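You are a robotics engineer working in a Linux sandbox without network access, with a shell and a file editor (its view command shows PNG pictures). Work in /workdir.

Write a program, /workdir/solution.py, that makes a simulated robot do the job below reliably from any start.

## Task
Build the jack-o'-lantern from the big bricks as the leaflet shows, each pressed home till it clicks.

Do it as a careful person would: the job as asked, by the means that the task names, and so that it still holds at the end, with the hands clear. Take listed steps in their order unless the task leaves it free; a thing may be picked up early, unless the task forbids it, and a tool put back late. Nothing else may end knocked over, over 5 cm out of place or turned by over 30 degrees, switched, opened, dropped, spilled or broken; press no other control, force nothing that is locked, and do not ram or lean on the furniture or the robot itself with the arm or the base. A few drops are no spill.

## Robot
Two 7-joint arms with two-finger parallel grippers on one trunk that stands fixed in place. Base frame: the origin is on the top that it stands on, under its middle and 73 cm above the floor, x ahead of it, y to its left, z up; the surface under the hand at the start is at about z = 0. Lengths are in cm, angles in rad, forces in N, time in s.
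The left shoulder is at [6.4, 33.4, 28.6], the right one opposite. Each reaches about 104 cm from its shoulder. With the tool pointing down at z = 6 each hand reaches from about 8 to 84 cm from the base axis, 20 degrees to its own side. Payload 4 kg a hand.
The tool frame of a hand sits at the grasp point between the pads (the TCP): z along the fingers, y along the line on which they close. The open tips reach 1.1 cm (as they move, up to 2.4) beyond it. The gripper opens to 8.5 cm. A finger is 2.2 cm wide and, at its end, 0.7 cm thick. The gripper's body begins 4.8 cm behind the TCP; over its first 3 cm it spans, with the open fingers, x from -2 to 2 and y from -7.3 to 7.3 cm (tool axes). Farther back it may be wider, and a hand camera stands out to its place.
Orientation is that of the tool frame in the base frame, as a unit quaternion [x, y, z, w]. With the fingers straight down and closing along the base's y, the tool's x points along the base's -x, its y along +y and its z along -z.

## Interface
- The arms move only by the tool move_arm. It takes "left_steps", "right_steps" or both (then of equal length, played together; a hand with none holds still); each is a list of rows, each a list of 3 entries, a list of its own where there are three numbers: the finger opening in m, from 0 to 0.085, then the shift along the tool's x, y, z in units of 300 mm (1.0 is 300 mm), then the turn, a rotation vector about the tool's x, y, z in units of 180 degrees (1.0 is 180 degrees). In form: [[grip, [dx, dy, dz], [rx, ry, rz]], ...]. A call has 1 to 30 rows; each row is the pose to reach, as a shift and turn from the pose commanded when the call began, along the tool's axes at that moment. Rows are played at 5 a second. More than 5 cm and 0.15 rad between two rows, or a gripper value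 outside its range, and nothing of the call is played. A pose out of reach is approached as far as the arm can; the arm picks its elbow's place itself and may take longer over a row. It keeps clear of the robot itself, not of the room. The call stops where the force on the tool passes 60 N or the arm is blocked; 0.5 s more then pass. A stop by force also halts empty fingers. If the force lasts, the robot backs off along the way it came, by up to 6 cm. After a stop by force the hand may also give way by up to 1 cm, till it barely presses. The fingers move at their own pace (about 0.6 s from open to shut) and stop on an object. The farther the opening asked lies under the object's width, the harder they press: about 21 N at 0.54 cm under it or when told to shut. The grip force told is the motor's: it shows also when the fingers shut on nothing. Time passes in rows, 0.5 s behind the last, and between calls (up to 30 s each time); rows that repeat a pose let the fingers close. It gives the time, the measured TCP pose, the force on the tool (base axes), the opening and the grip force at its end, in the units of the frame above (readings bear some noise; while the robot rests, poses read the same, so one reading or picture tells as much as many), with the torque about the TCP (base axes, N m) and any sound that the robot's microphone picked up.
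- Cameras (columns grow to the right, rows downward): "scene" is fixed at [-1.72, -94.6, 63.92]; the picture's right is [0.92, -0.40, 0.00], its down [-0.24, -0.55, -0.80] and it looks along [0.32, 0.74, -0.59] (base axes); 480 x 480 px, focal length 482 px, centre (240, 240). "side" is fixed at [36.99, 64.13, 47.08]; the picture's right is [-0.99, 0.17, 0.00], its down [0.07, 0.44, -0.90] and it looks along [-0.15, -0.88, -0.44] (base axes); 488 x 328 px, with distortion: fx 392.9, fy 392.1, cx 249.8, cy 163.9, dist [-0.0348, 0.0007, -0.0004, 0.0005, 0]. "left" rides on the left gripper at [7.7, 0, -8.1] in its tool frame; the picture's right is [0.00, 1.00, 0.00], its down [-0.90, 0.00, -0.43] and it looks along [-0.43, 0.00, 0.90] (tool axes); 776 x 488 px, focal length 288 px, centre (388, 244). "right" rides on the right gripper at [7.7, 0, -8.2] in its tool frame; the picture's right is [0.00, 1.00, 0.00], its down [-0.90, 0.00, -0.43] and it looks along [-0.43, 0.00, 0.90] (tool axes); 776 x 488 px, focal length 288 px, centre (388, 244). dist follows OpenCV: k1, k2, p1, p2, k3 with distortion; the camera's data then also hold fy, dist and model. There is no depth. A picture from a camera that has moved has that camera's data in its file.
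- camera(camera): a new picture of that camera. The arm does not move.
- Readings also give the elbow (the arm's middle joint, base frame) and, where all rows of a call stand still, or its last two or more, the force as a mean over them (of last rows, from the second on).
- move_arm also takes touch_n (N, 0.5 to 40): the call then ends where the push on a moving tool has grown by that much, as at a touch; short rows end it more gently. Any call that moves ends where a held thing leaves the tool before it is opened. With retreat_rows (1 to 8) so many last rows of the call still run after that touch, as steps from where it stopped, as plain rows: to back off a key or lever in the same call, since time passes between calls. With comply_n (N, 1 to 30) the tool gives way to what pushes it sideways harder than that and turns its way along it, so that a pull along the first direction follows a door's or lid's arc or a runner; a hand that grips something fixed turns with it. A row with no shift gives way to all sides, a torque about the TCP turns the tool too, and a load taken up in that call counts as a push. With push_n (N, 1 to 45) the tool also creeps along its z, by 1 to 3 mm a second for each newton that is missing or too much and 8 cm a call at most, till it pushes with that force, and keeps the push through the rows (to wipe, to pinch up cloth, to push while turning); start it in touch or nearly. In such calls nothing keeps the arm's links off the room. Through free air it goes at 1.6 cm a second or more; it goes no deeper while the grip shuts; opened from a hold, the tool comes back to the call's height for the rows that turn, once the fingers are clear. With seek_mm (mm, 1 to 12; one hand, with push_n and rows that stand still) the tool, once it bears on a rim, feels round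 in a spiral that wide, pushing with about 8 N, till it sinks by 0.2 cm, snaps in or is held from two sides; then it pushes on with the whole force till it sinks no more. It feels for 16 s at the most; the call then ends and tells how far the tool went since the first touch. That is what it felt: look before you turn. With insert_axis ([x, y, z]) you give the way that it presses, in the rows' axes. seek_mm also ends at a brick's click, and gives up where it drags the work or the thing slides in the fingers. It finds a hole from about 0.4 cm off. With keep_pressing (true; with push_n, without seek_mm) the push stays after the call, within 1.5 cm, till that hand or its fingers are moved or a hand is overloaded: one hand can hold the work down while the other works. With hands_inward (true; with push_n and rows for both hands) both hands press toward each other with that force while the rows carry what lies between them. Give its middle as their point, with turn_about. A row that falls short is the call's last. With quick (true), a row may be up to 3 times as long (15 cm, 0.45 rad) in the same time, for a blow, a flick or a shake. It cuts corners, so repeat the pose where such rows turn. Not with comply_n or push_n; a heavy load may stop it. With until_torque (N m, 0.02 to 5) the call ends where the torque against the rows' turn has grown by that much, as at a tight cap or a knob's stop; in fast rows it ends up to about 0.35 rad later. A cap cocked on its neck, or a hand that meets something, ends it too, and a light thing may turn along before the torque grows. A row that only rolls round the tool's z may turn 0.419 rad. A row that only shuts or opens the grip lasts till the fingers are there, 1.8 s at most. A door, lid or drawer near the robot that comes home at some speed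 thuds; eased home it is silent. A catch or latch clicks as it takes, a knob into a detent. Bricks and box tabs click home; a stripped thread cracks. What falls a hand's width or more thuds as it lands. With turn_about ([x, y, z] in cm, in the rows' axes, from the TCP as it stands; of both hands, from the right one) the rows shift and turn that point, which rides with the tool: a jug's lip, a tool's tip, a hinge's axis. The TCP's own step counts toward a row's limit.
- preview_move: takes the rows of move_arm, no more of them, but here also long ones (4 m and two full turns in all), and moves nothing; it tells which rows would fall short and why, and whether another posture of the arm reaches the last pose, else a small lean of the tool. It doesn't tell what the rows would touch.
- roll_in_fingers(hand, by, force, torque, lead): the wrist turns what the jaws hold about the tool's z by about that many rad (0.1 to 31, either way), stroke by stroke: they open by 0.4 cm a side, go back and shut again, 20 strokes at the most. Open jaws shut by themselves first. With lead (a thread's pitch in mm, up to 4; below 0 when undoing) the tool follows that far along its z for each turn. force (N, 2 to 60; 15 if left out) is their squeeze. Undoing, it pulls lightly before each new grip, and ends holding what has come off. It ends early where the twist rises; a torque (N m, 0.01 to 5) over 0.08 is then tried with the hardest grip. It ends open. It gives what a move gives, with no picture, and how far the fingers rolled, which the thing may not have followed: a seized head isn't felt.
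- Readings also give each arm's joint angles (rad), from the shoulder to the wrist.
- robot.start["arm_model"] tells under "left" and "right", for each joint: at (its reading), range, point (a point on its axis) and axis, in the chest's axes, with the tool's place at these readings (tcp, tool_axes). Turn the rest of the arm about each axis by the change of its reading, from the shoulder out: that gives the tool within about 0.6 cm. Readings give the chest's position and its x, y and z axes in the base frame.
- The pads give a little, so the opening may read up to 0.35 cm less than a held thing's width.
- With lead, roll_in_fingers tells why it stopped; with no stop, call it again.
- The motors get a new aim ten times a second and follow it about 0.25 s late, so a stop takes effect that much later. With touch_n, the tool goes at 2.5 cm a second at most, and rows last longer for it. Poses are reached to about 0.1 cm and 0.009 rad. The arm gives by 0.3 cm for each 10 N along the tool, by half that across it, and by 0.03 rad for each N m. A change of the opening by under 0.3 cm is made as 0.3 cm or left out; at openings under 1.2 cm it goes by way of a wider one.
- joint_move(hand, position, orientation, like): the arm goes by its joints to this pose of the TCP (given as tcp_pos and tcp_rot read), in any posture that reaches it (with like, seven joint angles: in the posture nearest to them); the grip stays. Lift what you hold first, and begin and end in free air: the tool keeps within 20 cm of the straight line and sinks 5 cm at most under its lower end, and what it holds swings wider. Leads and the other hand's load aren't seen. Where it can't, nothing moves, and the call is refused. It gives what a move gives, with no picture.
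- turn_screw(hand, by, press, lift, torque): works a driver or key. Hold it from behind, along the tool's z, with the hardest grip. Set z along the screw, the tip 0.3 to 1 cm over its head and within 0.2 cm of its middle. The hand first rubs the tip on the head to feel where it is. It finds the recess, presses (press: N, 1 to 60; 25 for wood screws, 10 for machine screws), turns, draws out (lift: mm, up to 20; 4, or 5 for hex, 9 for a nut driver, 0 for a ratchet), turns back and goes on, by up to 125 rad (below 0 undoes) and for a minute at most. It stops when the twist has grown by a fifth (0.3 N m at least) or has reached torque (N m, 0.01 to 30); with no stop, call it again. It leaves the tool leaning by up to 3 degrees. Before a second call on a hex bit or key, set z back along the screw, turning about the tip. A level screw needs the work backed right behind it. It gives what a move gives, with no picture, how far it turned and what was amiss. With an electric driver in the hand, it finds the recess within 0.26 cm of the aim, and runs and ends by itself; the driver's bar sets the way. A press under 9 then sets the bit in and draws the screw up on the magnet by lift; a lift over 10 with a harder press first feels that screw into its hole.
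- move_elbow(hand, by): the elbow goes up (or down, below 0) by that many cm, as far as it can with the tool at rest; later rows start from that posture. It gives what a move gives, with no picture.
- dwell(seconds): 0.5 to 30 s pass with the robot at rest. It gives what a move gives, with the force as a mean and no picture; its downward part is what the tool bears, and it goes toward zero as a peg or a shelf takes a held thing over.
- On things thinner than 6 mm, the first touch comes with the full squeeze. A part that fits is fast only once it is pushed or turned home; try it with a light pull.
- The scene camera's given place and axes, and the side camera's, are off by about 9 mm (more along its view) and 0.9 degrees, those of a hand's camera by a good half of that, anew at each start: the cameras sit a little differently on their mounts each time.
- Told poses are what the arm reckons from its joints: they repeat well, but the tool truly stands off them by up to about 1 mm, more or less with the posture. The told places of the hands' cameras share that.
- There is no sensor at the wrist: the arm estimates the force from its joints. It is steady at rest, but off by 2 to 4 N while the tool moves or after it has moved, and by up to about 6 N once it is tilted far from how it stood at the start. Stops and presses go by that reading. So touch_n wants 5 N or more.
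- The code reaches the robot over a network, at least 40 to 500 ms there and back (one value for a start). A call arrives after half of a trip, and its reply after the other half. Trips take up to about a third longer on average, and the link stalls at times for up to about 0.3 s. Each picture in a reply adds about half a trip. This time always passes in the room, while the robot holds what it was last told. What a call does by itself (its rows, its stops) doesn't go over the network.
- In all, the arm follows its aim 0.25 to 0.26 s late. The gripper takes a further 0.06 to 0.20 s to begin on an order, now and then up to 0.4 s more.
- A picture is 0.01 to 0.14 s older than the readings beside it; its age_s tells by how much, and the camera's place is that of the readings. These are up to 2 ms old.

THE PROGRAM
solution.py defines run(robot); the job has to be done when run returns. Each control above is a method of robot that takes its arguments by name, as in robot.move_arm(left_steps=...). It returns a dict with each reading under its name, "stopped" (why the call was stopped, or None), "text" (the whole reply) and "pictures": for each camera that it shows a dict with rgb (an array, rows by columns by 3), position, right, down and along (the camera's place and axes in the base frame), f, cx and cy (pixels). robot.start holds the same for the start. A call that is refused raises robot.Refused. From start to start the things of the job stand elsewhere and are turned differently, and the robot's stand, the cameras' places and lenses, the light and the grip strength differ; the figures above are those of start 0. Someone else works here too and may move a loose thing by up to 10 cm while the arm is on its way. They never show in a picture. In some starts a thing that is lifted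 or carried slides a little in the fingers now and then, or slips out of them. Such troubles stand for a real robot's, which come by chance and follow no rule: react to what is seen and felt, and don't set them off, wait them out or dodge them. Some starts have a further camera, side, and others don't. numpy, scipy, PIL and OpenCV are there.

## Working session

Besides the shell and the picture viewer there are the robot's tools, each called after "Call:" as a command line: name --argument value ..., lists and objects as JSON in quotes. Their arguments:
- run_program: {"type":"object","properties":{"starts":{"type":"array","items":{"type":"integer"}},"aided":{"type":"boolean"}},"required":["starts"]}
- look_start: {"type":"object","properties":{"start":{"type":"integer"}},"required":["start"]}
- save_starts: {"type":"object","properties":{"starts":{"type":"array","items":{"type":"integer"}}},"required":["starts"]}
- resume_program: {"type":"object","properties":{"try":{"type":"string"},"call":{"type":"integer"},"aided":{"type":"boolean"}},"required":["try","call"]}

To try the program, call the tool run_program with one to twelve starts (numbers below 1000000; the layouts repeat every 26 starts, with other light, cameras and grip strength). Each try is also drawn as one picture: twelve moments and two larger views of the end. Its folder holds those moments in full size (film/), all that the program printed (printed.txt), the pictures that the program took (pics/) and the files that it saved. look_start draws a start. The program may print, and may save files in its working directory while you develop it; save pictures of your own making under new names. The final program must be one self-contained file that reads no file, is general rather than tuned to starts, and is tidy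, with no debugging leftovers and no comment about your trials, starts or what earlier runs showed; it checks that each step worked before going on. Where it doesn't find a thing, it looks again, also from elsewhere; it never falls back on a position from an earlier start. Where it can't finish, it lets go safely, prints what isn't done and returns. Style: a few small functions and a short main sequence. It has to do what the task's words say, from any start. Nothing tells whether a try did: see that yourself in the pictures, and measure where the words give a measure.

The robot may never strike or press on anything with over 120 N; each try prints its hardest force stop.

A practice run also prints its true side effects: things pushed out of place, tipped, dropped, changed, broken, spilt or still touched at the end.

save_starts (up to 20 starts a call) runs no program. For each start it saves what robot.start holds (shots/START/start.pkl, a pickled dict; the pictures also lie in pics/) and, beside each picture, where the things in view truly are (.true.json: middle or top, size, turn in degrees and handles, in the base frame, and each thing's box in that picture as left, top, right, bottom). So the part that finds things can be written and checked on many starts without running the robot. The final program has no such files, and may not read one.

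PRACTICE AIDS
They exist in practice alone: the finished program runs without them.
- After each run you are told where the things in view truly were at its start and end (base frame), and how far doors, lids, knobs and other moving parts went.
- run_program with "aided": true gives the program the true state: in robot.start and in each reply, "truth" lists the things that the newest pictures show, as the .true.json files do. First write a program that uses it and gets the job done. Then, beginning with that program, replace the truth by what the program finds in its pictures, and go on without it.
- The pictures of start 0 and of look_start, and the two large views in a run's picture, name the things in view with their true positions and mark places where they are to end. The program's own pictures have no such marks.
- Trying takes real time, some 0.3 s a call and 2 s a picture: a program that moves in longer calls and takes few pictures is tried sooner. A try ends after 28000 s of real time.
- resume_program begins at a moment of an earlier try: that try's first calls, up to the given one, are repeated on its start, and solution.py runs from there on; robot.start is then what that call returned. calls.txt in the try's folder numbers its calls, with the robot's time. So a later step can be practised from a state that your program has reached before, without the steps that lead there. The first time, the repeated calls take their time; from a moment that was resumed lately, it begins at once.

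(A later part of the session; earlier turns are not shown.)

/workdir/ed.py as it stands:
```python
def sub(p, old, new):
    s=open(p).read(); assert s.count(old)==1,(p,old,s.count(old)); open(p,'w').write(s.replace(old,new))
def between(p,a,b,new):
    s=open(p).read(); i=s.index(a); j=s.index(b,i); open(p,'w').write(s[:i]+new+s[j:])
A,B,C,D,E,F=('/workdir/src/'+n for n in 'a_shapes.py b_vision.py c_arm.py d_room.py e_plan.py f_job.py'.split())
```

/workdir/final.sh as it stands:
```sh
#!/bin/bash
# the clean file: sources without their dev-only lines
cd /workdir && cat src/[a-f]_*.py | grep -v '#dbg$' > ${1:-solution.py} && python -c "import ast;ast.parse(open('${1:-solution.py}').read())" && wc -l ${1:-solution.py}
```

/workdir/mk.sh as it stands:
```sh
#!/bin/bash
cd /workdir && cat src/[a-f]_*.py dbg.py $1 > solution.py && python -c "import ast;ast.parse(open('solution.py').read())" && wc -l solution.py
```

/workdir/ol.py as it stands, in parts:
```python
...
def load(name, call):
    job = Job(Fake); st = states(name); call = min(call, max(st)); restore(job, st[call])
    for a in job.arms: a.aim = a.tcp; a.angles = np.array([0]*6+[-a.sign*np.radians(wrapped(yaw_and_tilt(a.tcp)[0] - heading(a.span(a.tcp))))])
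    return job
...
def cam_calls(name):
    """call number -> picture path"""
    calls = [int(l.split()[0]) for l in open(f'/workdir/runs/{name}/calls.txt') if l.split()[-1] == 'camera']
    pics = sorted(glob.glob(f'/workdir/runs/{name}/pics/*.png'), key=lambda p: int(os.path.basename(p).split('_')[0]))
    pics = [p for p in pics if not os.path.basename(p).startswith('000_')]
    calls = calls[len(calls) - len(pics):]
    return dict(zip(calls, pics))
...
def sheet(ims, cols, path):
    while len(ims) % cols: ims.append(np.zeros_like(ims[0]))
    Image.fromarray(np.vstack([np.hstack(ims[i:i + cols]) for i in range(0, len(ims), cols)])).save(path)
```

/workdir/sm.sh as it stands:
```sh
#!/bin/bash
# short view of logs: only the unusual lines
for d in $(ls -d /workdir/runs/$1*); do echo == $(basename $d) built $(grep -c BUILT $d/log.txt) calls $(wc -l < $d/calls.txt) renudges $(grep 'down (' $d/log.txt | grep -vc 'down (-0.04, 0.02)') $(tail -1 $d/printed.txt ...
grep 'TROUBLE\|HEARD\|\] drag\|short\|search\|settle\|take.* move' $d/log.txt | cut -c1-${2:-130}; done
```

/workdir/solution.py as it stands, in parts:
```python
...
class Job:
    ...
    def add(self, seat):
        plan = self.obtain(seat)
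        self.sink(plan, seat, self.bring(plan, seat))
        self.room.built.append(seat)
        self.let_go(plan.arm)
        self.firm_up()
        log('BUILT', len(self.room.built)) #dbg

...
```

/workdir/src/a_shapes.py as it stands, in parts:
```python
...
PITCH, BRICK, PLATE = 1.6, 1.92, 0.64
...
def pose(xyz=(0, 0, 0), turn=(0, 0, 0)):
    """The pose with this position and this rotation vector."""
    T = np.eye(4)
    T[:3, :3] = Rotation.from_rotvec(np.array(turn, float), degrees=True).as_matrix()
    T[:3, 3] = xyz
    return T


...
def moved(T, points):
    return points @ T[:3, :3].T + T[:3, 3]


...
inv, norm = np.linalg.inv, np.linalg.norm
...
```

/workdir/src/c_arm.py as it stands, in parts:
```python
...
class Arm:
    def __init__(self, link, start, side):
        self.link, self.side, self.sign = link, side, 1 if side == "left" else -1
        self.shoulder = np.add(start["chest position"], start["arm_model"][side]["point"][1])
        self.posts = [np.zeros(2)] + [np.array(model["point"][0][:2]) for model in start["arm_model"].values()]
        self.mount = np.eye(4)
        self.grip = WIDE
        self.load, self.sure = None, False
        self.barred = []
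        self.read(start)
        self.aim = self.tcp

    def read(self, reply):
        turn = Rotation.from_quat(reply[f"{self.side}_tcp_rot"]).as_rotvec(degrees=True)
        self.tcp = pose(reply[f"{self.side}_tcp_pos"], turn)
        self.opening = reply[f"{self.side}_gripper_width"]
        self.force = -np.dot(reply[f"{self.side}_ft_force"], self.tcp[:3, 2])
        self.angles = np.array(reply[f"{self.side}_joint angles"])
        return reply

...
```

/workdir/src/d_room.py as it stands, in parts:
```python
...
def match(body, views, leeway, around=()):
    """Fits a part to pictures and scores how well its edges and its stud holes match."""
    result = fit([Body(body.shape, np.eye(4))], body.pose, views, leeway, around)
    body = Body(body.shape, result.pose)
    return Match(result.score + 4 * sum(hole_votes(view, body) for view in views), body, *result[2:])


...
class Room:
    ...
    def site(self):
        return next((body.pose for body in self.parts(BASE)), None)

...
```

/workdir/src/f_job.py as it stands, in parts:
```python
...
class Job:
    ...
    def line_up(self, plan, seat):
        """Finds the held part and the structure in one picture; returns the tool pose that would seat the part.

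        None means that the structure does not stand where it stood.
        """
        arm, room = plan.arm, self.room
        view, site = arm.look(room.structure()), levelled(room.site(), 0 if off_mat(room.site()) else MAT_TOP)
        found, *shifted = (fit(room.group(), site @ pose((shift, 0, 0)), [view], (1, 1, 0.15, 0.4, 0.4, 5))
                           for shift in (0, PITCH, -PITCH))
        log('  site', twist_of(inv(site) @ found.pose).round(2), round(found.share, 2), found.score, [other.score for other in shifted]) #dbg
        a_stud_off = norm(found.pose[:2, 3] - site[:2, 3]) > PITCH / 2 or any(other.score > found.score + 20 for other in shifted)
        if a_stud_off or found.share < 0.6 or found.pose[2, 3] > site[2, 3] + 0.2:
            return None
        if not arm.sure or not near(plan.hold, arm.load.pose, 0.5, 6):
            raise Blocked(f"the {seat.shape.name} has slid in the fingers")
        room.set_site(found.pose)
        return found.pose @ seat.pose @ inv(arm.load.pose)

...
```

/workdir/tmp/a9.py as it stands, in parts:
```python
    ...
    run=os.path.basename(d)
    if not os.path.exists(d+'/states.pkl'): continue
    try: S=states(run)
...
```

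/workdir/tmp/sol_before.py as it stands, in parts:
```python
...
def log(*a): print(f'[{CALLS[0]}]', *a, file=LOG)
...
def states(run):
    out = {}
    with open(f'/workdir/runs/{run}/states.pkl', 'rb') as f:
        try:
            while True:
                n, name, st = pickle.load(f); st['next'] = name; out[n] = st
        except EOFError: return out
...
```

```bash
cd /workdir; ./sm.sh 052 150; for s in 1324 1325; do echo; echo $s; grep -n -B4 -A6 'STOPPED' runs/052_start$s/log.txt | cut -c1-200; done
```

```text
== 052_start1303 built 19 calls 571 renudges 5 Done: all parts are pressed home on their seats.
[58] take orange 2x2 [ 27.2 -35.8   1.9] right move tilt 30 lean 0 cost 0.8
[68] drag [14. -4.  0.] 1 left [ 20.1 -37.6   4.1] tilt 25 cost 0.9
[78] search base plate [ 32. -43.   1.]
[88]   settle orange 2x2 13 4 -> orange 2x2 398 0.94 21 [ 41.5 -48.2   1.9] 0
[138] TROUBLE the black 2x4 is no longer where it was [ 35.5 -12.5   9.5]
[147]   settle black 2x4 5 3 -> black 2x4 424 0.94 26 [35.8 -2.7  1.9] 0
[147]   settle orange 2x3 17 3 -> orange 2x3 361 0.91 31 [ 24.4 -12.4   1.9] 1
[244] take orange 2x3 [ 23.5 -21.    1.9] right move tilt 30 lean 0 cost 0.8
[296] take black 2x2 [11.8 -5.   1.4] right move tilt 15 lean 24 cost 1.1
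[344] take black 2x2 [11.9  3.7  1.6] right move tilt 32 lean 17 cost 0.8
[397] take orange 2x1 [ 14.3 -14.3   1.9] right move tilt 30 lean 0 cost 0.8
[515] take brown 2x2 [ 15.5 -28.    1.9] right move tilt 40 lean 0 cost 1.1
[568]   settle green 2x3 plate 3 3 -> green 2x3 plate -176 0.16 199 [ 27.6 -35.1   2.4] 94
== 052_start1308 built 19 calls 530 renudges 2 Done: all parts are pressed home on their seats.
[285] take black 2x2 [27.  35.9  1.9] left move tilt 30 lean 0 cost 0.8
[334] take orange 2x1 [16.7 26.6  0.8] right move tilt 15 lean 90 cost 1.6
[347] take orange 2x1 [22.2 25.7  1.7] right move tilt 33 lean 90 cost 3.8
[428] take orange slope [20.4 39.5  1.9] left move tilt 30 lean 0 cost 1.2
== 052_start1314 built 19 calls 701 renudges 6 Done: all parts are pressed home on their seats.
[54] drag [8. 0. 0.] 1 right [15.  16.2  4.2] tilt 0 cost 0.6
[64] search base plate [20. 16.  1.]
[75] take orange slope [16.6 30.2  1.9] right move tilt 30 lean 0 cost 1.6
[136]   short right_joint angles: [1.548, 0.759, 0.654, 1.667, -0.555, 0.911, 0.096] | stopped in row 7 (right hand): the held thing left the tool; th
[136] TROUBLE the right hand did not get through: stopped in row 7 (right hand): the held thing left the tool [26.3 12.   8.3]
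[145]   settle orange slope 13 3 -> orange slope 212 0.85 39 [33.  20.6  1.9] 0
[145]   settle black 2x4 5 3 -> black 2x4 408 0.92 37 [28.5 10.9  1.9] 0
[145] drag [2. 8. 0.] 1 right [18.7 19.1  4.5] tilt 0 cost 0.8
[152] search base plate [21. 24.  1.]
[163] take black 2x2 [19.  36.3  1.9] right move tilt 15 lean 0 cost 1.0
[264] take orange 2x3 [17.1 50.7  1.8] left move tilt 30 lean 0 cost 0.8
[303] take orange 2x3 [11.8 -8.8  1.6] left move tilt 15 lean 15 cost 0.6
[346] take orange 2x2 [14.  -1.1  1.9] right move tilt 30 lean 0 cost 0.8
[352]   short right_joint angles: [1.574, 0.86, 0.773, 1.806, -0.693, 1.332, 0.176] | stopped in row 1 (right hand): the held thing left the tool; the
[352] TROUBLE the right hand did not get through: stopped in row 1 (right hand): the held thing left the tool [14.9 -0.5  7.1]
[363]   settle black 2x2 5 3 -> black 2x2 224 0.9 26 [19.2  6.6  1.9] 1
[363]   settle orange 2x2 13 3 -> orange 2x2 270 0.87 38 [14.2 -0.9  1.9] 0
[365] take orange 2x2 [14.2 -1.   1.9] left move tilt 30 lean 0 cost 0.8
[415] take black 2x2 [28.8 67.4  1.9] left move tilt 15 lean 0 cost 1.1
[449] take orange 2x1 [15.5 41.1  1.9] left move tilt 40 lean 0 cost 1.0
[481] take orange 2x1 [19.  64.7  1.9] left move tilt 15 lean 0 cost 1.0
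[513] take orange 2x4 [42.2 45.8  1.9] left move tilt 0 lean 0 cost 0.6
[574] take orange slope [28.4 44.8  1.9] right move tilt 30 lean 0 cost 0.9
[606] take green 2x3 plate [42.1 58.   1.2] left move tilt 0 lean 0 cost 1.1
[642] take brown 2x2 [2.9 9.  1. ] right move tilt 15 lean 0 cost 0.8
== 052_start1316 built 19 calls 634 renudges 2 Done: all parts are pressed home on their seats.
[74] take orange 2x3 [ 19.3 -44.9   1.9] left move tilt 30 lean 0 cost 1.5
[103] take black 2x4 [48.7 -9.1  1.9] left move tilt 15 lean 0 cost 1.0
[158] take orange 2x2 [ 42.2 -57.2   1.9] right move tilt 15 lean 0 cost 0.6
[191] take yellow 2x2 [ 47.8 -42.1   1.9] right move tilt 15 lean 0 cost 0.9
[225] take orange 2x3 [ 32.7 -47.4   1.9] right move tilt 15 lean 0 cost 0.6
[242] TROUBLE the jaws did not close on the part [ 40.1 -20.4   3.9]
[252]   settle orange 2x3 17 3 -> orange 2x3 287 0.83 55 [ 46.9 -26.5   1.8] 1
[254] take orange 2x3 [ 46.9 -26.5   1.9] right move tilt 0 lean 0 cost 0.7
[297] take orange 2x3 [ 49.3 -49.1   1.8] right move tilt 0 lean 0 cost 0.9
[335] take orange 2x2 [ 33.7 -65.2   1.9] right move tilt 15 lean 0 cost 0.6
[383] take black 2x2 [ 36.8 -32.9   1.9] left move tilt 15 lean 0 cost 0.6
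[436] take orange 2x1 [15.5  6.   0.8] left move tilt 15 lean 90 cost 0.6
[448] take orange 2x1 [22.2  3.6  1.7] left move tilt 15 lean 90 cost 0.6
[463] take orange 2x1 [22.3  3.6  1.7] right move tilt 30 lean 90 cost 2.2
[572] take brown 2x2 [ 13.5 -37.3   1. ] right move tilt 40 lean 0 cost 1.9
== 052_start1320 built 19 calls 588 renudges 1 Done: all parts are pressed home on their seats.
[57] take orange 2x2 [32.2 -7.6  1.9] left move tilt 0 lean 0 cost 0.5
[67] drag [10.  0.  0.] 1 left [ 19.9 -12.8   4.1] tilt 0 cost 1.0
[75] search base plate [ 26. -17.   1.]
[230] take orange 2x3 [ 38.1 -40.6   1.9] right move tilt 15 lean 0 cost 0.6
[278]   short right_joint angles: [-0.009, 0.253, -0.833, 2.327, 0.314, 0.663, 0.253] | stopped in row 15 (right hand): the held thing left the tool; 
[278] TROUBLE the right hand did not get through: stopped in row 15 (right hand): the held thing left the tool [ 25.5 -16.6  13.9]
[289]   settle orange slope 13 3 -> orange 2x2 134 0.82 35 [ 32.1 -17.8   2.5] 90
[293] take orange 2x2 [ 32.  -17.8   2.5] right move tilt 30 lean 90 cost 1.9
[341] take black 2x2 [20.8 40.7  1.9] left move tilt 40 lean 0 cost 1.1
[392] take orange 2x1 [20.7 12.6  1.9] left move tilt 15 lean 0 cost 0.4
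[468] take orange slope [29.1 35.1  1.9] left move tilt 15 lean 0 cost 0.9
[500] take green 2x3 plate [17.4 19.7  1.1] right move tilt 24 lean 20 cost 1.3
== 052_start1324 built 19 calls 598 renudges 2 Done: all parts are pressed home on their seats.
[58] take orange 2x2 [ 32.7 -37.3   1.9] right move tilt 15 lean 0 cost 0.6
[101] take orange 2x3 [ 33.  -51.9   1.9] right move tilt 15 lean 0 cost 0.6
[185] take orange 2x2 [ 11.8 -56.5   1.5] right move tilt 19 lean 16 cost 0.6
[217] take yellow 2x2 [ 41.3 -40.6   1.9] right move tilt 0 lean 0 cost 0.7
[259] take orange 2x3 [ 40.1 -60.1   1.9] right move tilt 0 lean 0 cost 0.5
[322] take orange 2x2 [ 25.9 -61.9   1.9] right move tilt 15 lean 0 cost 0.7
[477] take orange slope [  6.8 -24.4   1. ] left move tilt 30 lean 0 cost 2.3
[534] take brown 2x2 [ 13.9 -47.4   1.9] right move tilt 30 lean 0 cost 0.8
== 052_start1325 built 19 calls 602 renudges 0 Done: all parts are pressed home on their seats.
[56] take brown 2x2 [ 26.6 -28.7   1.9] left move tilt 0 lean 0 cost 0.7
[66] drag [8. 0. 0.] 1 left [ 20.8 -24.2   4.4] tilt 0 cost 0.4
[74] search base plate [ 26. -24.   1.]
[86]   settle orange 2x3 17 4 -> orange 2x3 428 0.82 95 [ 34.3 -21.8   1.9] 0
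[88] take black 2x2 [ 36.3 -32.9   1.9] right move tilt 15 lean 0 cost 0.6
[121] take orange 2x3 [ 32.7 -47.6   1.9] right move tilt 15 lean 0 cost 0.6
[182] take orange 2x2 [ 39.3 -45.2   1.9] right move tilt 15 lean 0 cost 0.6
[215] take orange 2x2 [ 46.9 -50.    1.9] right move tilt 0 lean 0 cost 0.5
[247] take yellow 2x2 [ 42.6 -40.2   1.9] right move tilt 0 lean 0 cost 0.7
[279] take orange 2x3 [ 23.2 -51.9   1.9] right move tilt 15 lean 0 cost 0.8
[320] take orange 2x3 [ 43.8 -57.4   1.9] right move tilt 0 lean 0 cost 0.5
[361] take orange 2x2 [ 25.9 -60.6   1.9] right move tilt 15 lean 0 cost 0.6
[521] take green 2x3 plate [17.6 16.9  0.9] right move tilt 15 lean 26 cost 1.1

1324
56-[156]   hold [-0.04  0.02  0.01 -0.04 -0.06 -0.01] 0.85 100 3.16
57-[156]   site [-0.04  0.04  0.53  0.07  0.16 -0.05] 0.92 344 [np.int64(131), np.int64(-232)]
58-[156]   came along
59-[162]   press 17.25 black 2x4 [ 0.03  0.1  -0.26 -0.17  0.14 -0.17] 16.5 2
60:[163] STOPPED stopped in row 4 (left hand): the force on the tool passed its limit at 60 N (the readings are from after the stop); the commanded pose is now the measured one
61-[163]   sound heard: click
62-[163]   press 26.5 black 2x4 [ 0.06  0.12  0.03 -0.09 -0.11 -0.17] 4.4 3
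63-[164] BUILT 3
64-[166] take orange 2x2 [ 37.1 -15.5   1.9] left  tilt 0 lean 0 cost 0.1
65-[171]   hold [ 0.02  0.   -0.01 -0.07  0.06 -0.29] 0.87 72 3.16
66-[173]   hold [-0.01  0.02  0.02 -0.15  0.07 -0.2 ] 0.88 72 3.16

1325
143-[354]   press 17.25 orange 2x3 [ 0.2  -0.08 -0.16 -0.2   0.32 -0.03] 15.3 7
144-[355]   press 26.5 orange 2x3 [ 0.16 -0.09  0.03 -0.04  0.15 -0.03] 24.5 7
145-[356]   sound heard: click
146-[356]   press 35.75 orange 2x3 [ 0.36 -0.09  0.04  0.12  0.15 -0.2 ] 34.8 8
147:[357] STOPPED stopped in row 4 (left hand): the held thing left the tool; the commanded pose is now the measured one
148-[357] BUILT 8
149-[361] take orange 2x2 [ 25.9 -60.6   1.9] right move tilt 15 lean 0 cost 0.6
150-[366]   hold [-0.1   0.09 -0.05  0.06 -0.22  0.37] 0.9 69 3.17
151-[368]   hold [-0.01  0.   -0.01  0.04  0.01  0.04] 0.87 64 3.17
152-[369]   set down [ 38.12 -20.71   0.91] 0
153-[375] take orange 2x2 [ 38.3 -20.7   1.9] left  tilt 0 lean 0 cost 0.1
--
215-[474]   hold [ 0.01  0.02  0.03 -0.19 -0.16 -0.06] 0.93 122 3.17
216-[474]   site [-0.15 -0.13  0.46 -0.11  0.35 -0.31] 0.89 331 [np.int64(-204), np.int64(-102)]
217-[474]   came along
218-[480]   press 17.25 orange 2x4 [ 0.03 -0.05 -0.24  0.24  0.44 -0.25] 16.8 13
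219:[481] STOPPED stopped in row 3 (left hand): the force on the tool passed its limit at 60 N (the readings are from after the stop); the commanded pose is now the measured one
220-[481]   sound heard: click
221-[481]   press 26.5 orange 2x4 [-0.03 -0.08  0.06  0.06 -0.04 -0.25] 2.4 14
222-[482] BUILT 14
223-[484] take orange slope [28.2 -8.1  1.9] left  tilt 0 lean 0 cost 0.1
224-[489]   hold [ 0.    0.03 -0.03 -0.09 -0.26  0.21] 0.92 80 3.17
225-[491]   hold [-0.02  0.03  0.03  0.    0.01  0.22] 0.98 81 3.17
```

View /workdir/runs/052_start1303/film.png

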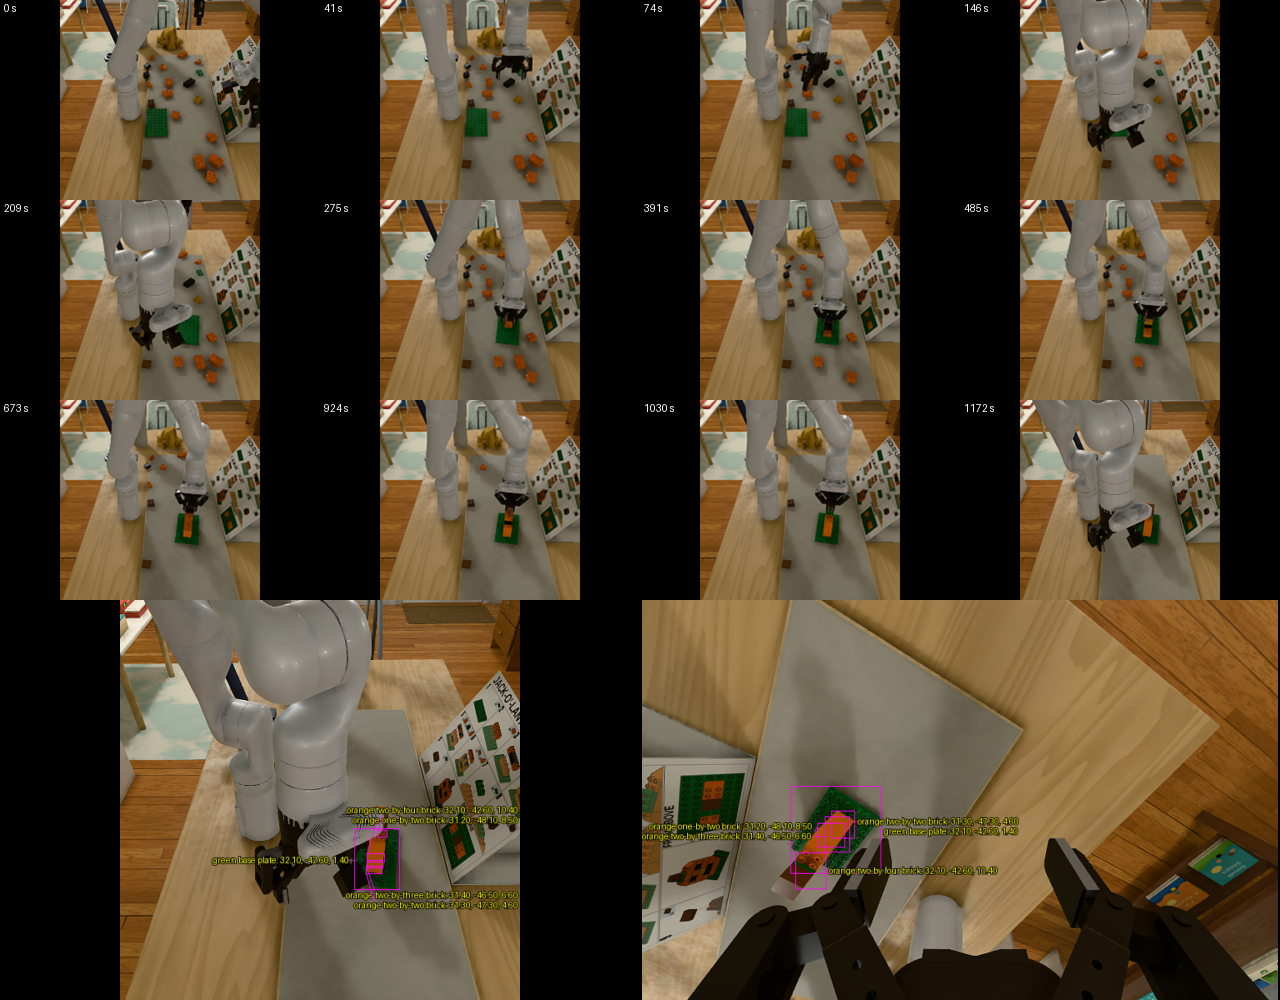

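```bash
cd /workdir && cat > tmp/q.py <<'EOF'
import glob,re,collections
import numpy as np
rows=[]
for d in sorted(glob.glob('/workdir/runs/0[345]*_start*')):
    if int(d.split('/')[-1][:3])<37: continue
    try: L=open(d+'/log.txt').read().split('\n')
    except: continue
    seq=None
    for l in L:
        m=re.match(r'\[(\d+)\]   press ([\d.]+) (.*?) \[(.*)\] ([-\d.]+) (\d+)',l)
        if m:
            v=[float(x) for x in m[4].split()]
            if seq is None or int(m[1])!=seq['call']+1:
                seq=dict(run=d.split('/')[-1],name=m[3],p=[],stop=False); rows.append(seq)
            seq['call']=int(m[1]); seq['p'].append((float(m[2]),-v[2],float(m[5]),v[0],v[1]))
        elif 'STOPPED' in l and seq and int(l[1:l.index(']')])<=seq['call']+1:
            seq['stop']=l[l.index('):'):][:40]
print(len(rows))
by=collections.defaultdict(list)
for r in rows: by[r['name']].append(r)
for n,rs in by.items():
    print(n,len(rs),'pushes',collections.Counter(len(r['p']) for r in rs),'minheight',np.percentile([min(p[1] for p in r['p']) for r in rs],[0,5,50,100]).round(2))
for r in rows:
    if r['stop'] or min(p[1] for p in r['p'])<-0.15: print(r['run'],r['call'],r['name'],[(p[0],p[1],p[2]) for p in r['p']],r['stop'])
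EOF
python tmp/q.py; grep -h "STOPPED" runs/0[345]*/log.txt | sed 's/.*hand): //' | cut -c1-60 | sort | uniq -c
```

```text
200
black 2x4 36 pushes Counter({2: 35, 3: 1}) minheight [-0.09 -0.06 -0.02  0.04]
orange 2x3 84 pushes Counter({1: 46, 2: 36, 5: 1, 3: 1}) minheight [-0.13 -0.07 -0.03  0.04]
orange 2x4 34 pushes Counter({2: 31, 3: 1, 4: 1, 1: 1}) minheight [-0.11 -0.08 -0.04  0.04]
green 2x3 plate 26 pushes Counter({1: 16, 2: 9, 3: 1}) minheight [-0.51 -0.13 -0.05  0.03]
black 2x2 5 pushes Counter({1: 5}) minheight [-0.06 -0.06 -0.02 -0.01]
orange slope 3 pushes Counter({1: 3}) minheight [-0.04 -0.04 -0.04 -0.01]
orange 2x2 5 pushes Counter({1: 4, 3: 1}) minheight [-0.02 -0.02  0.01  0.04]
orange 2x1 3 pushes Counter({1: 3}) minheight [-0.08 -0.07 -0.01  0.02]
yellow 2x2 3 pushes Counter({1: 2, 2: 1}) minheight [-0.04 -0.04  0.    0.03]
brown 2x2 1 pushes Counter({1: 1}) minheight [0. 0. 0. 0.]
039_start1064 740 green 2x3 plate [(17.25, -0.02, 17.0), (26.5, -0.05, 26.4)] ): the held thing left the tool; the com
040_start1040 521 green 2x3 plate [(17.25, -0.05, 17.0)] ): the held thing left the tool; the com
040_start1052 490 green 2x3 plate [(17.25, 0.02, 17.0), (26.5, -0.04, 24.0)] ): the held thing left the tool; the com
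040_start1055 462 orange 2x4 [(17.25, 0.22, 17.4), (26.5, -0.05, 26.2), (35.75, -0.05, 36.6), (45.0, -0.08, 46.8)] ): the held thing left the tool; the com
044_start1108 544 green 2x3 plate [(17.25, -0.15, 11.5), (26.5, -0.51, 21.8)] False
052_start1316 330 orange 2x3 [(17.25, 0.02, 16.2), (26.5, -0.03, 28.4)] ): the held thing left the tool; the com
052_start1324 163 black 2x4 [(17.25, 0.26, 16.5), (26.5, -0.03, 4.4)] ): the force on the tool passed its limi
052_start1325 356 orange 2x3 [(17.25, 0.16, 15.3), (26.5, -0.03, 24.5), (35.75, -0.04, 34.8)] ): the held thing left the tool; the com
052_start1325 481 orange 2x4 [(17.25, 0.24, 16.8), (26.5, -0.06, 2.4)] ): the force on the tool passed its limi
      1 the arm was blocked; the commanded pose is now the measured 
      4 the force on the tool passed its limit at 60 N (the readings
     33 the held thing left the tool; the commanded pose is now the 
```

```bash
cd /workdir; ./final.sh && grep -n "log(\|DEBUG\|dbg\|open(\|pickle\|print(\|truth" solution.py; python -m pyflakes solution.py 2>&1 | head; awk 'length>125{print FILENAME": "FNR": "length}' solution.py; grep -n "#" solution.py | cut -c1-150; python - <<'EOF'
import ast,re,collections
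src=open('/workdir/solution.py').read(); t=ast.parse(src)
words=collections.Counter(re.findall(r'[A-Za-z_]\w*',src))
names=set()
for n in ast.walk(t):
    if isinstance(n,(ast.FunctionDef,ast.ClassDef)): names.add(n.name)
    if isinstance(n,ast.Name) and isinstance(n.ctx,ast.Store): names.add(n.id)
    if isinstance(n,ast.alias): names.add(n.asname or n.name)
    if isinstance(n,ast.arg): names.add(n.arg)
print('used once:',[n for n in names if words[n]<2])
for f in ast.walk(t):
    if isinstance(f,ast.FunctionDef):
        st={n.id for n in ast.walk(f) if isinstance(n,ast.Name) and isinstance(n.ctx,ast.Store)}|{a.arg for a in ast.walk(f) if isinstance(a,ast.arg)}
        ld={n.id for n in ast.walk(f) if isinstance(n,ast.Name) and isinstance(n.ctx,ast.Load)}
        if st-ld-{'_','self'}: print(f.name,'unused',st-ld-{'_','self'})
        if f.end_lineno-f.lineno>28: print(f.name,'long',f.end_lineno-f.lineno)
attrs_st={n.attr for n in ast.walk(t) if isinstance(n,ast.Attribute) and isinstance(n.ctx,ast.Store)}
attrs_ld={n.attr for n in ast.walk(t) if isinstance(n,ast.Attribute) and isinstance(n.ctx,ast.Load)}
print('attrs never read',attrs_st-attrs_ld)
import builtins
defined=names|set(dir(builtins))|{h.name for h in ast.walk(t) if isinstance(h,ast.ExceptHandler)}
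print('undefined',{n.id for n in ast.walk(t) if isinstance(n,ast.Name) and n.id not in defined})
EOF
```

```text
1718 solution.py
208:        logs = np.log(cv2.GaussianBlur(rgb, (0, 0), 0.7) + 4)
646:    light = np.log(view.sample(view.project(moved(at, spots))).sum(2)) if len(studs) else np.zeros((0, 9))
1610:            print(f"One click was not heard, though the {built[-1].shape.name} is pressed down to its seat.")
1689:                print(f"Looking again, as {trouble}.")
1714:        print("Done: all parts are pressed home on their seats.")
1717:        print(f"Not done, as {trouble}. Still to be built: {', '.join(seat.shape.name for seat in left)}.")
python3.13: No module named pyflakes
solution.py: 1530: 130
22:# ---------------------------------------------------------------- poses
69:# ---------------------------------------------------------------- parts
88:        # Edge samples: point, direction, and whether it lies on the rim of a dark hole, in a stud or in a tube below.
126:# The leaflet, step by step: each part with its middle, in studs from the middle of the base plate.
192:# ---------------------------------------------------------------- pictures
207:        # Against the picture's own grey and as logarithms: red over green, green over blue, and green.
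260:        # An edge is located in linear light, where blur does not shift it toward its dark side.
310:# ---------------------------------------------------------------- hands and arms
315:GIVE = 0.06  # cm for each N along the tool
560:# ---------------------------------------------------------------- finding things
895:# ---------------------------------------------------------------- finding a part that has fallen
979:# ---------------------------------------------------------------- planning
984:GRIP_PLACES = ((0, 0.35), (0.7, 0.35), (-0.7, 0.35), (0, 0.1))  # sideways, and the tips beyond the middle
1255:# ---------------------------------------------------------------- the job
1258:HOME = 0.16  # a part that is less than this over its seat is on the studs
1269:    # Moving and looking
1358:    # Taking and putting down
1452:    # The site
1464:        arm.jaws(AFTER_DRAG)  # This sheds a plate that clings to the fingertips.
1501:            if off_mat(room.site()) and not room.built:  # To get up the mat's edge, it needs its first brick as a handle.
1509:    # Building
1578:            if goal is None:  # The structure has come along, so the part grips its studs.
1655:    # Trouble
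used once: ['run']
fit long 33
attrs never read set()
undefined set()
```

```bash
cd /workdir && cat > tmp/p.py <<'EOF'
import sys; sys.path.insert(0,'/workdir')
from ed import *
sub(F, """        a_stud_off = norm(found.pose[:2, 3] - site[:2, 3]) > PITCH / 2 or any(other.score > found.score + 20 for other in shifted)
""", """        a_stud_off = (norm(found.pose[:2, 3] - site[:2, 3]) > PITCH / 2
                      or any(other.score > found.score + 20 for other in shifted))
""")
EOF
python tmp/p.py && ./mk.sh && cat > tmp/q.py <<'EOF'
import sys; sys.path.insert(0,'/workdir')
from ol import *
runs={}
for d in sorted(glob.glob('/workdir/runs/0[345]*_start*')):
    n=os.path.basename(d)
    if int(n[:3]) in (45,46,47,48,50,51,36,38,41,42,43,32,33,34): continue
    if os.path.exists(d+'/states.pkl') and len(glob.glob(d+'/pics/*.png'))>60: runs[int(n.split('start')[1])%26]=n
print(runs)
ims=[]
for lay in sorted(runs):
    name=runs[lay]
    try: st=states(name)[99999]
    except KeyError: st=states(name)[100]
    mat=st['room'][0]; (_,low),(far,high)=mat
    P=pose((far+0.5,(low+high)/2,0),(0,22,0))
    ys,zs=np.meshgrid(np.linspace(22,-22,264),np.linspace(31,0,186))
    pts=moved(P,np.dstack([0*ys,ys,zs]))
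    best=None
    for path in sorted(glob.glob(f'/workdir/runs/{name}/pics/*.json')):
        if 'true' in path or not ('left' in path or 'right' in path): continue
        d=json.load(open(path))
        R=np.column_stack([d['right'],d['down'],d['along']]); loc=(pts[::6,::6]-d['position'])@R
        px=np.array([d['cx'],d['cy']])+d['f']*loc[...,:2]/loc[...,2:].clip(0.1)
        ok=((px>0)&(px<(776,400))).all(-1)&(loc[...,2]>1)
        eye=np.array(d['position']); face=-(eye-pts[93,132])@P[:3,0]/norm(eye-pts[93,132])**2
        sc=ok.mean()**3*face
        if best is None or sc>best[0]: best=(sc,path,d,R)
    _,path,d,R=best
    loc=(pts-d['position'])@R; px=(np.array([d['cx'],d['cy']])+d['f']*loc[...,:2]/loc[...,2:].clip(0.1)).astype(np.float32)
    im=cv2.remap(np.array(Image.open(path[:-5]+'.png').convert('RGB')),px,None,cv2.INTER_CUBIC)
    im=np.clip(im*(230/np.percentile(im,97)),0,255).astype(np.uint8)
    cv2.putText(im,str(lay),(2,14),0,0.5,(255,0,255),2); ims.append(im)
sheet(ims,5,'/workdir/tmp/leaflets.png')
EOF
python tmp/q.py
```

```text
1799 solution.py
{1: '040_start1041', 2: '037_start1016', 4: '030_start134', 5: '039_start1019', 6: '039_start1046', 7: '040_start1047', 9: '037_start1023', 10: '040_start1050', 11: '031_start141', 12: '040_start1052', 15: '040_start1055', 16: '052_start1316', 17: '031_start147', 18: '031_start148', 8: '052_start1308', 20: '052_start1320', 21: '035_start151', 22: '049_start1114', 23: '035_start153', 24: '052_start1324', 25: '052_start1325', 0: '040_start1040', 13: '049_start1105', 19: '039_start1059', 3: '052_start1303', 14: '052_start1314'}
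```

View /workdir/tmp/leaflets.png

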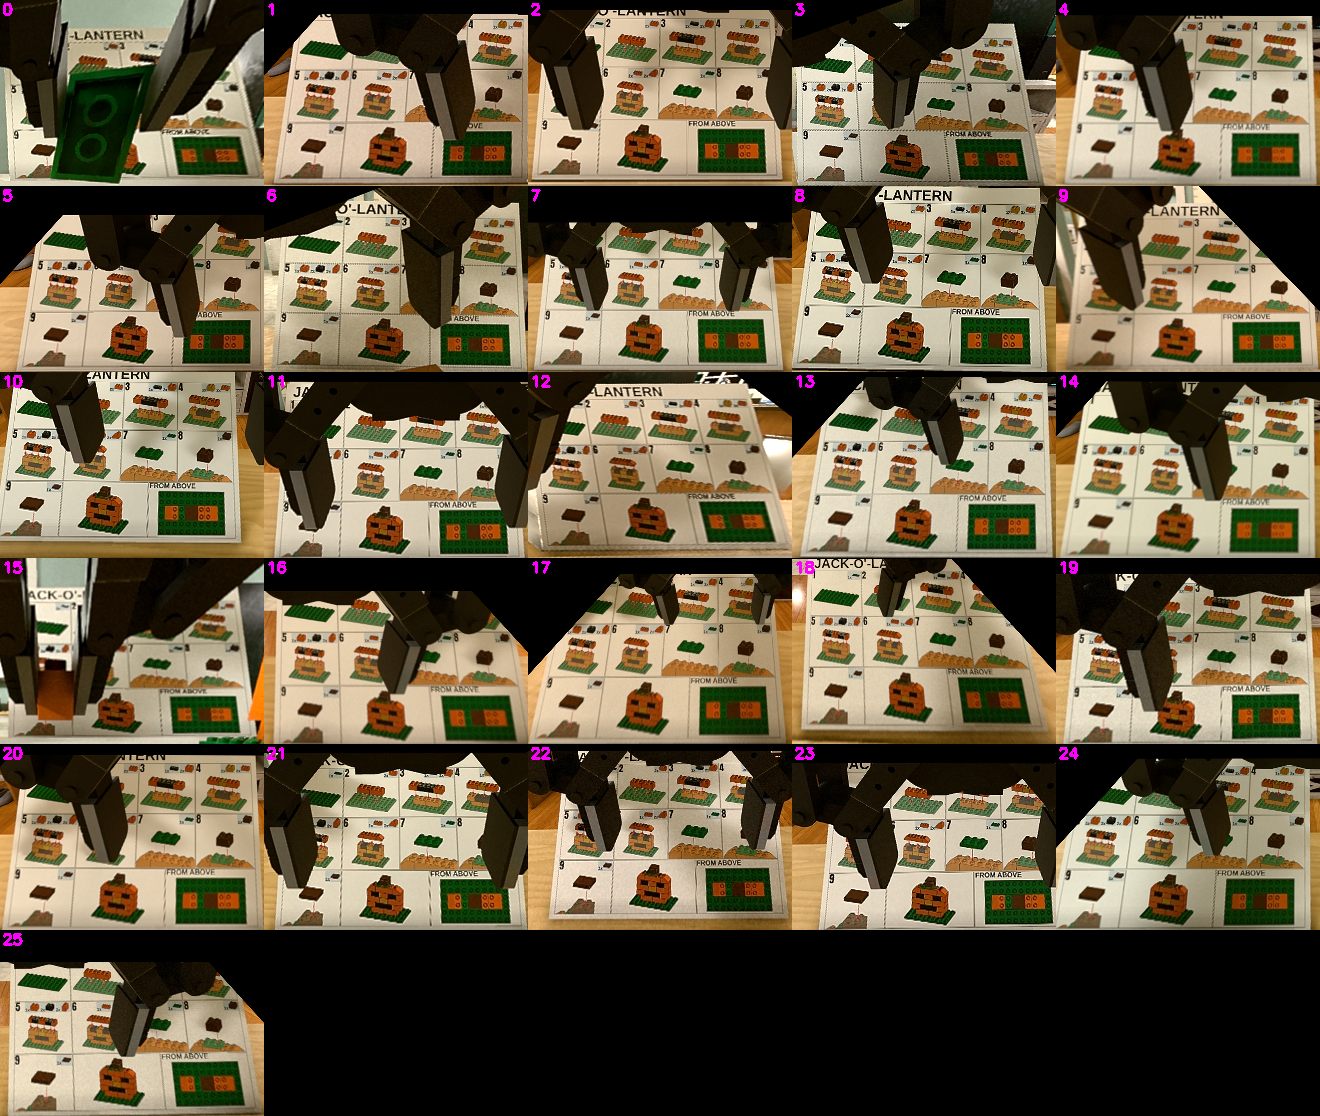

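```bash
cd /workdir && ./final.sh && rm -rf keep/src_053 && cp -r src keep/src_053 && cp solution.py keep/final_053.py && md5sum solution.py; df -h /workdir | tail -1
```

```text
1719 solution.py
cab3e0386071ce41baa4b0fe738de3ac  solution.py
/dev/vda        252G  7.5G   74G  10% /
```

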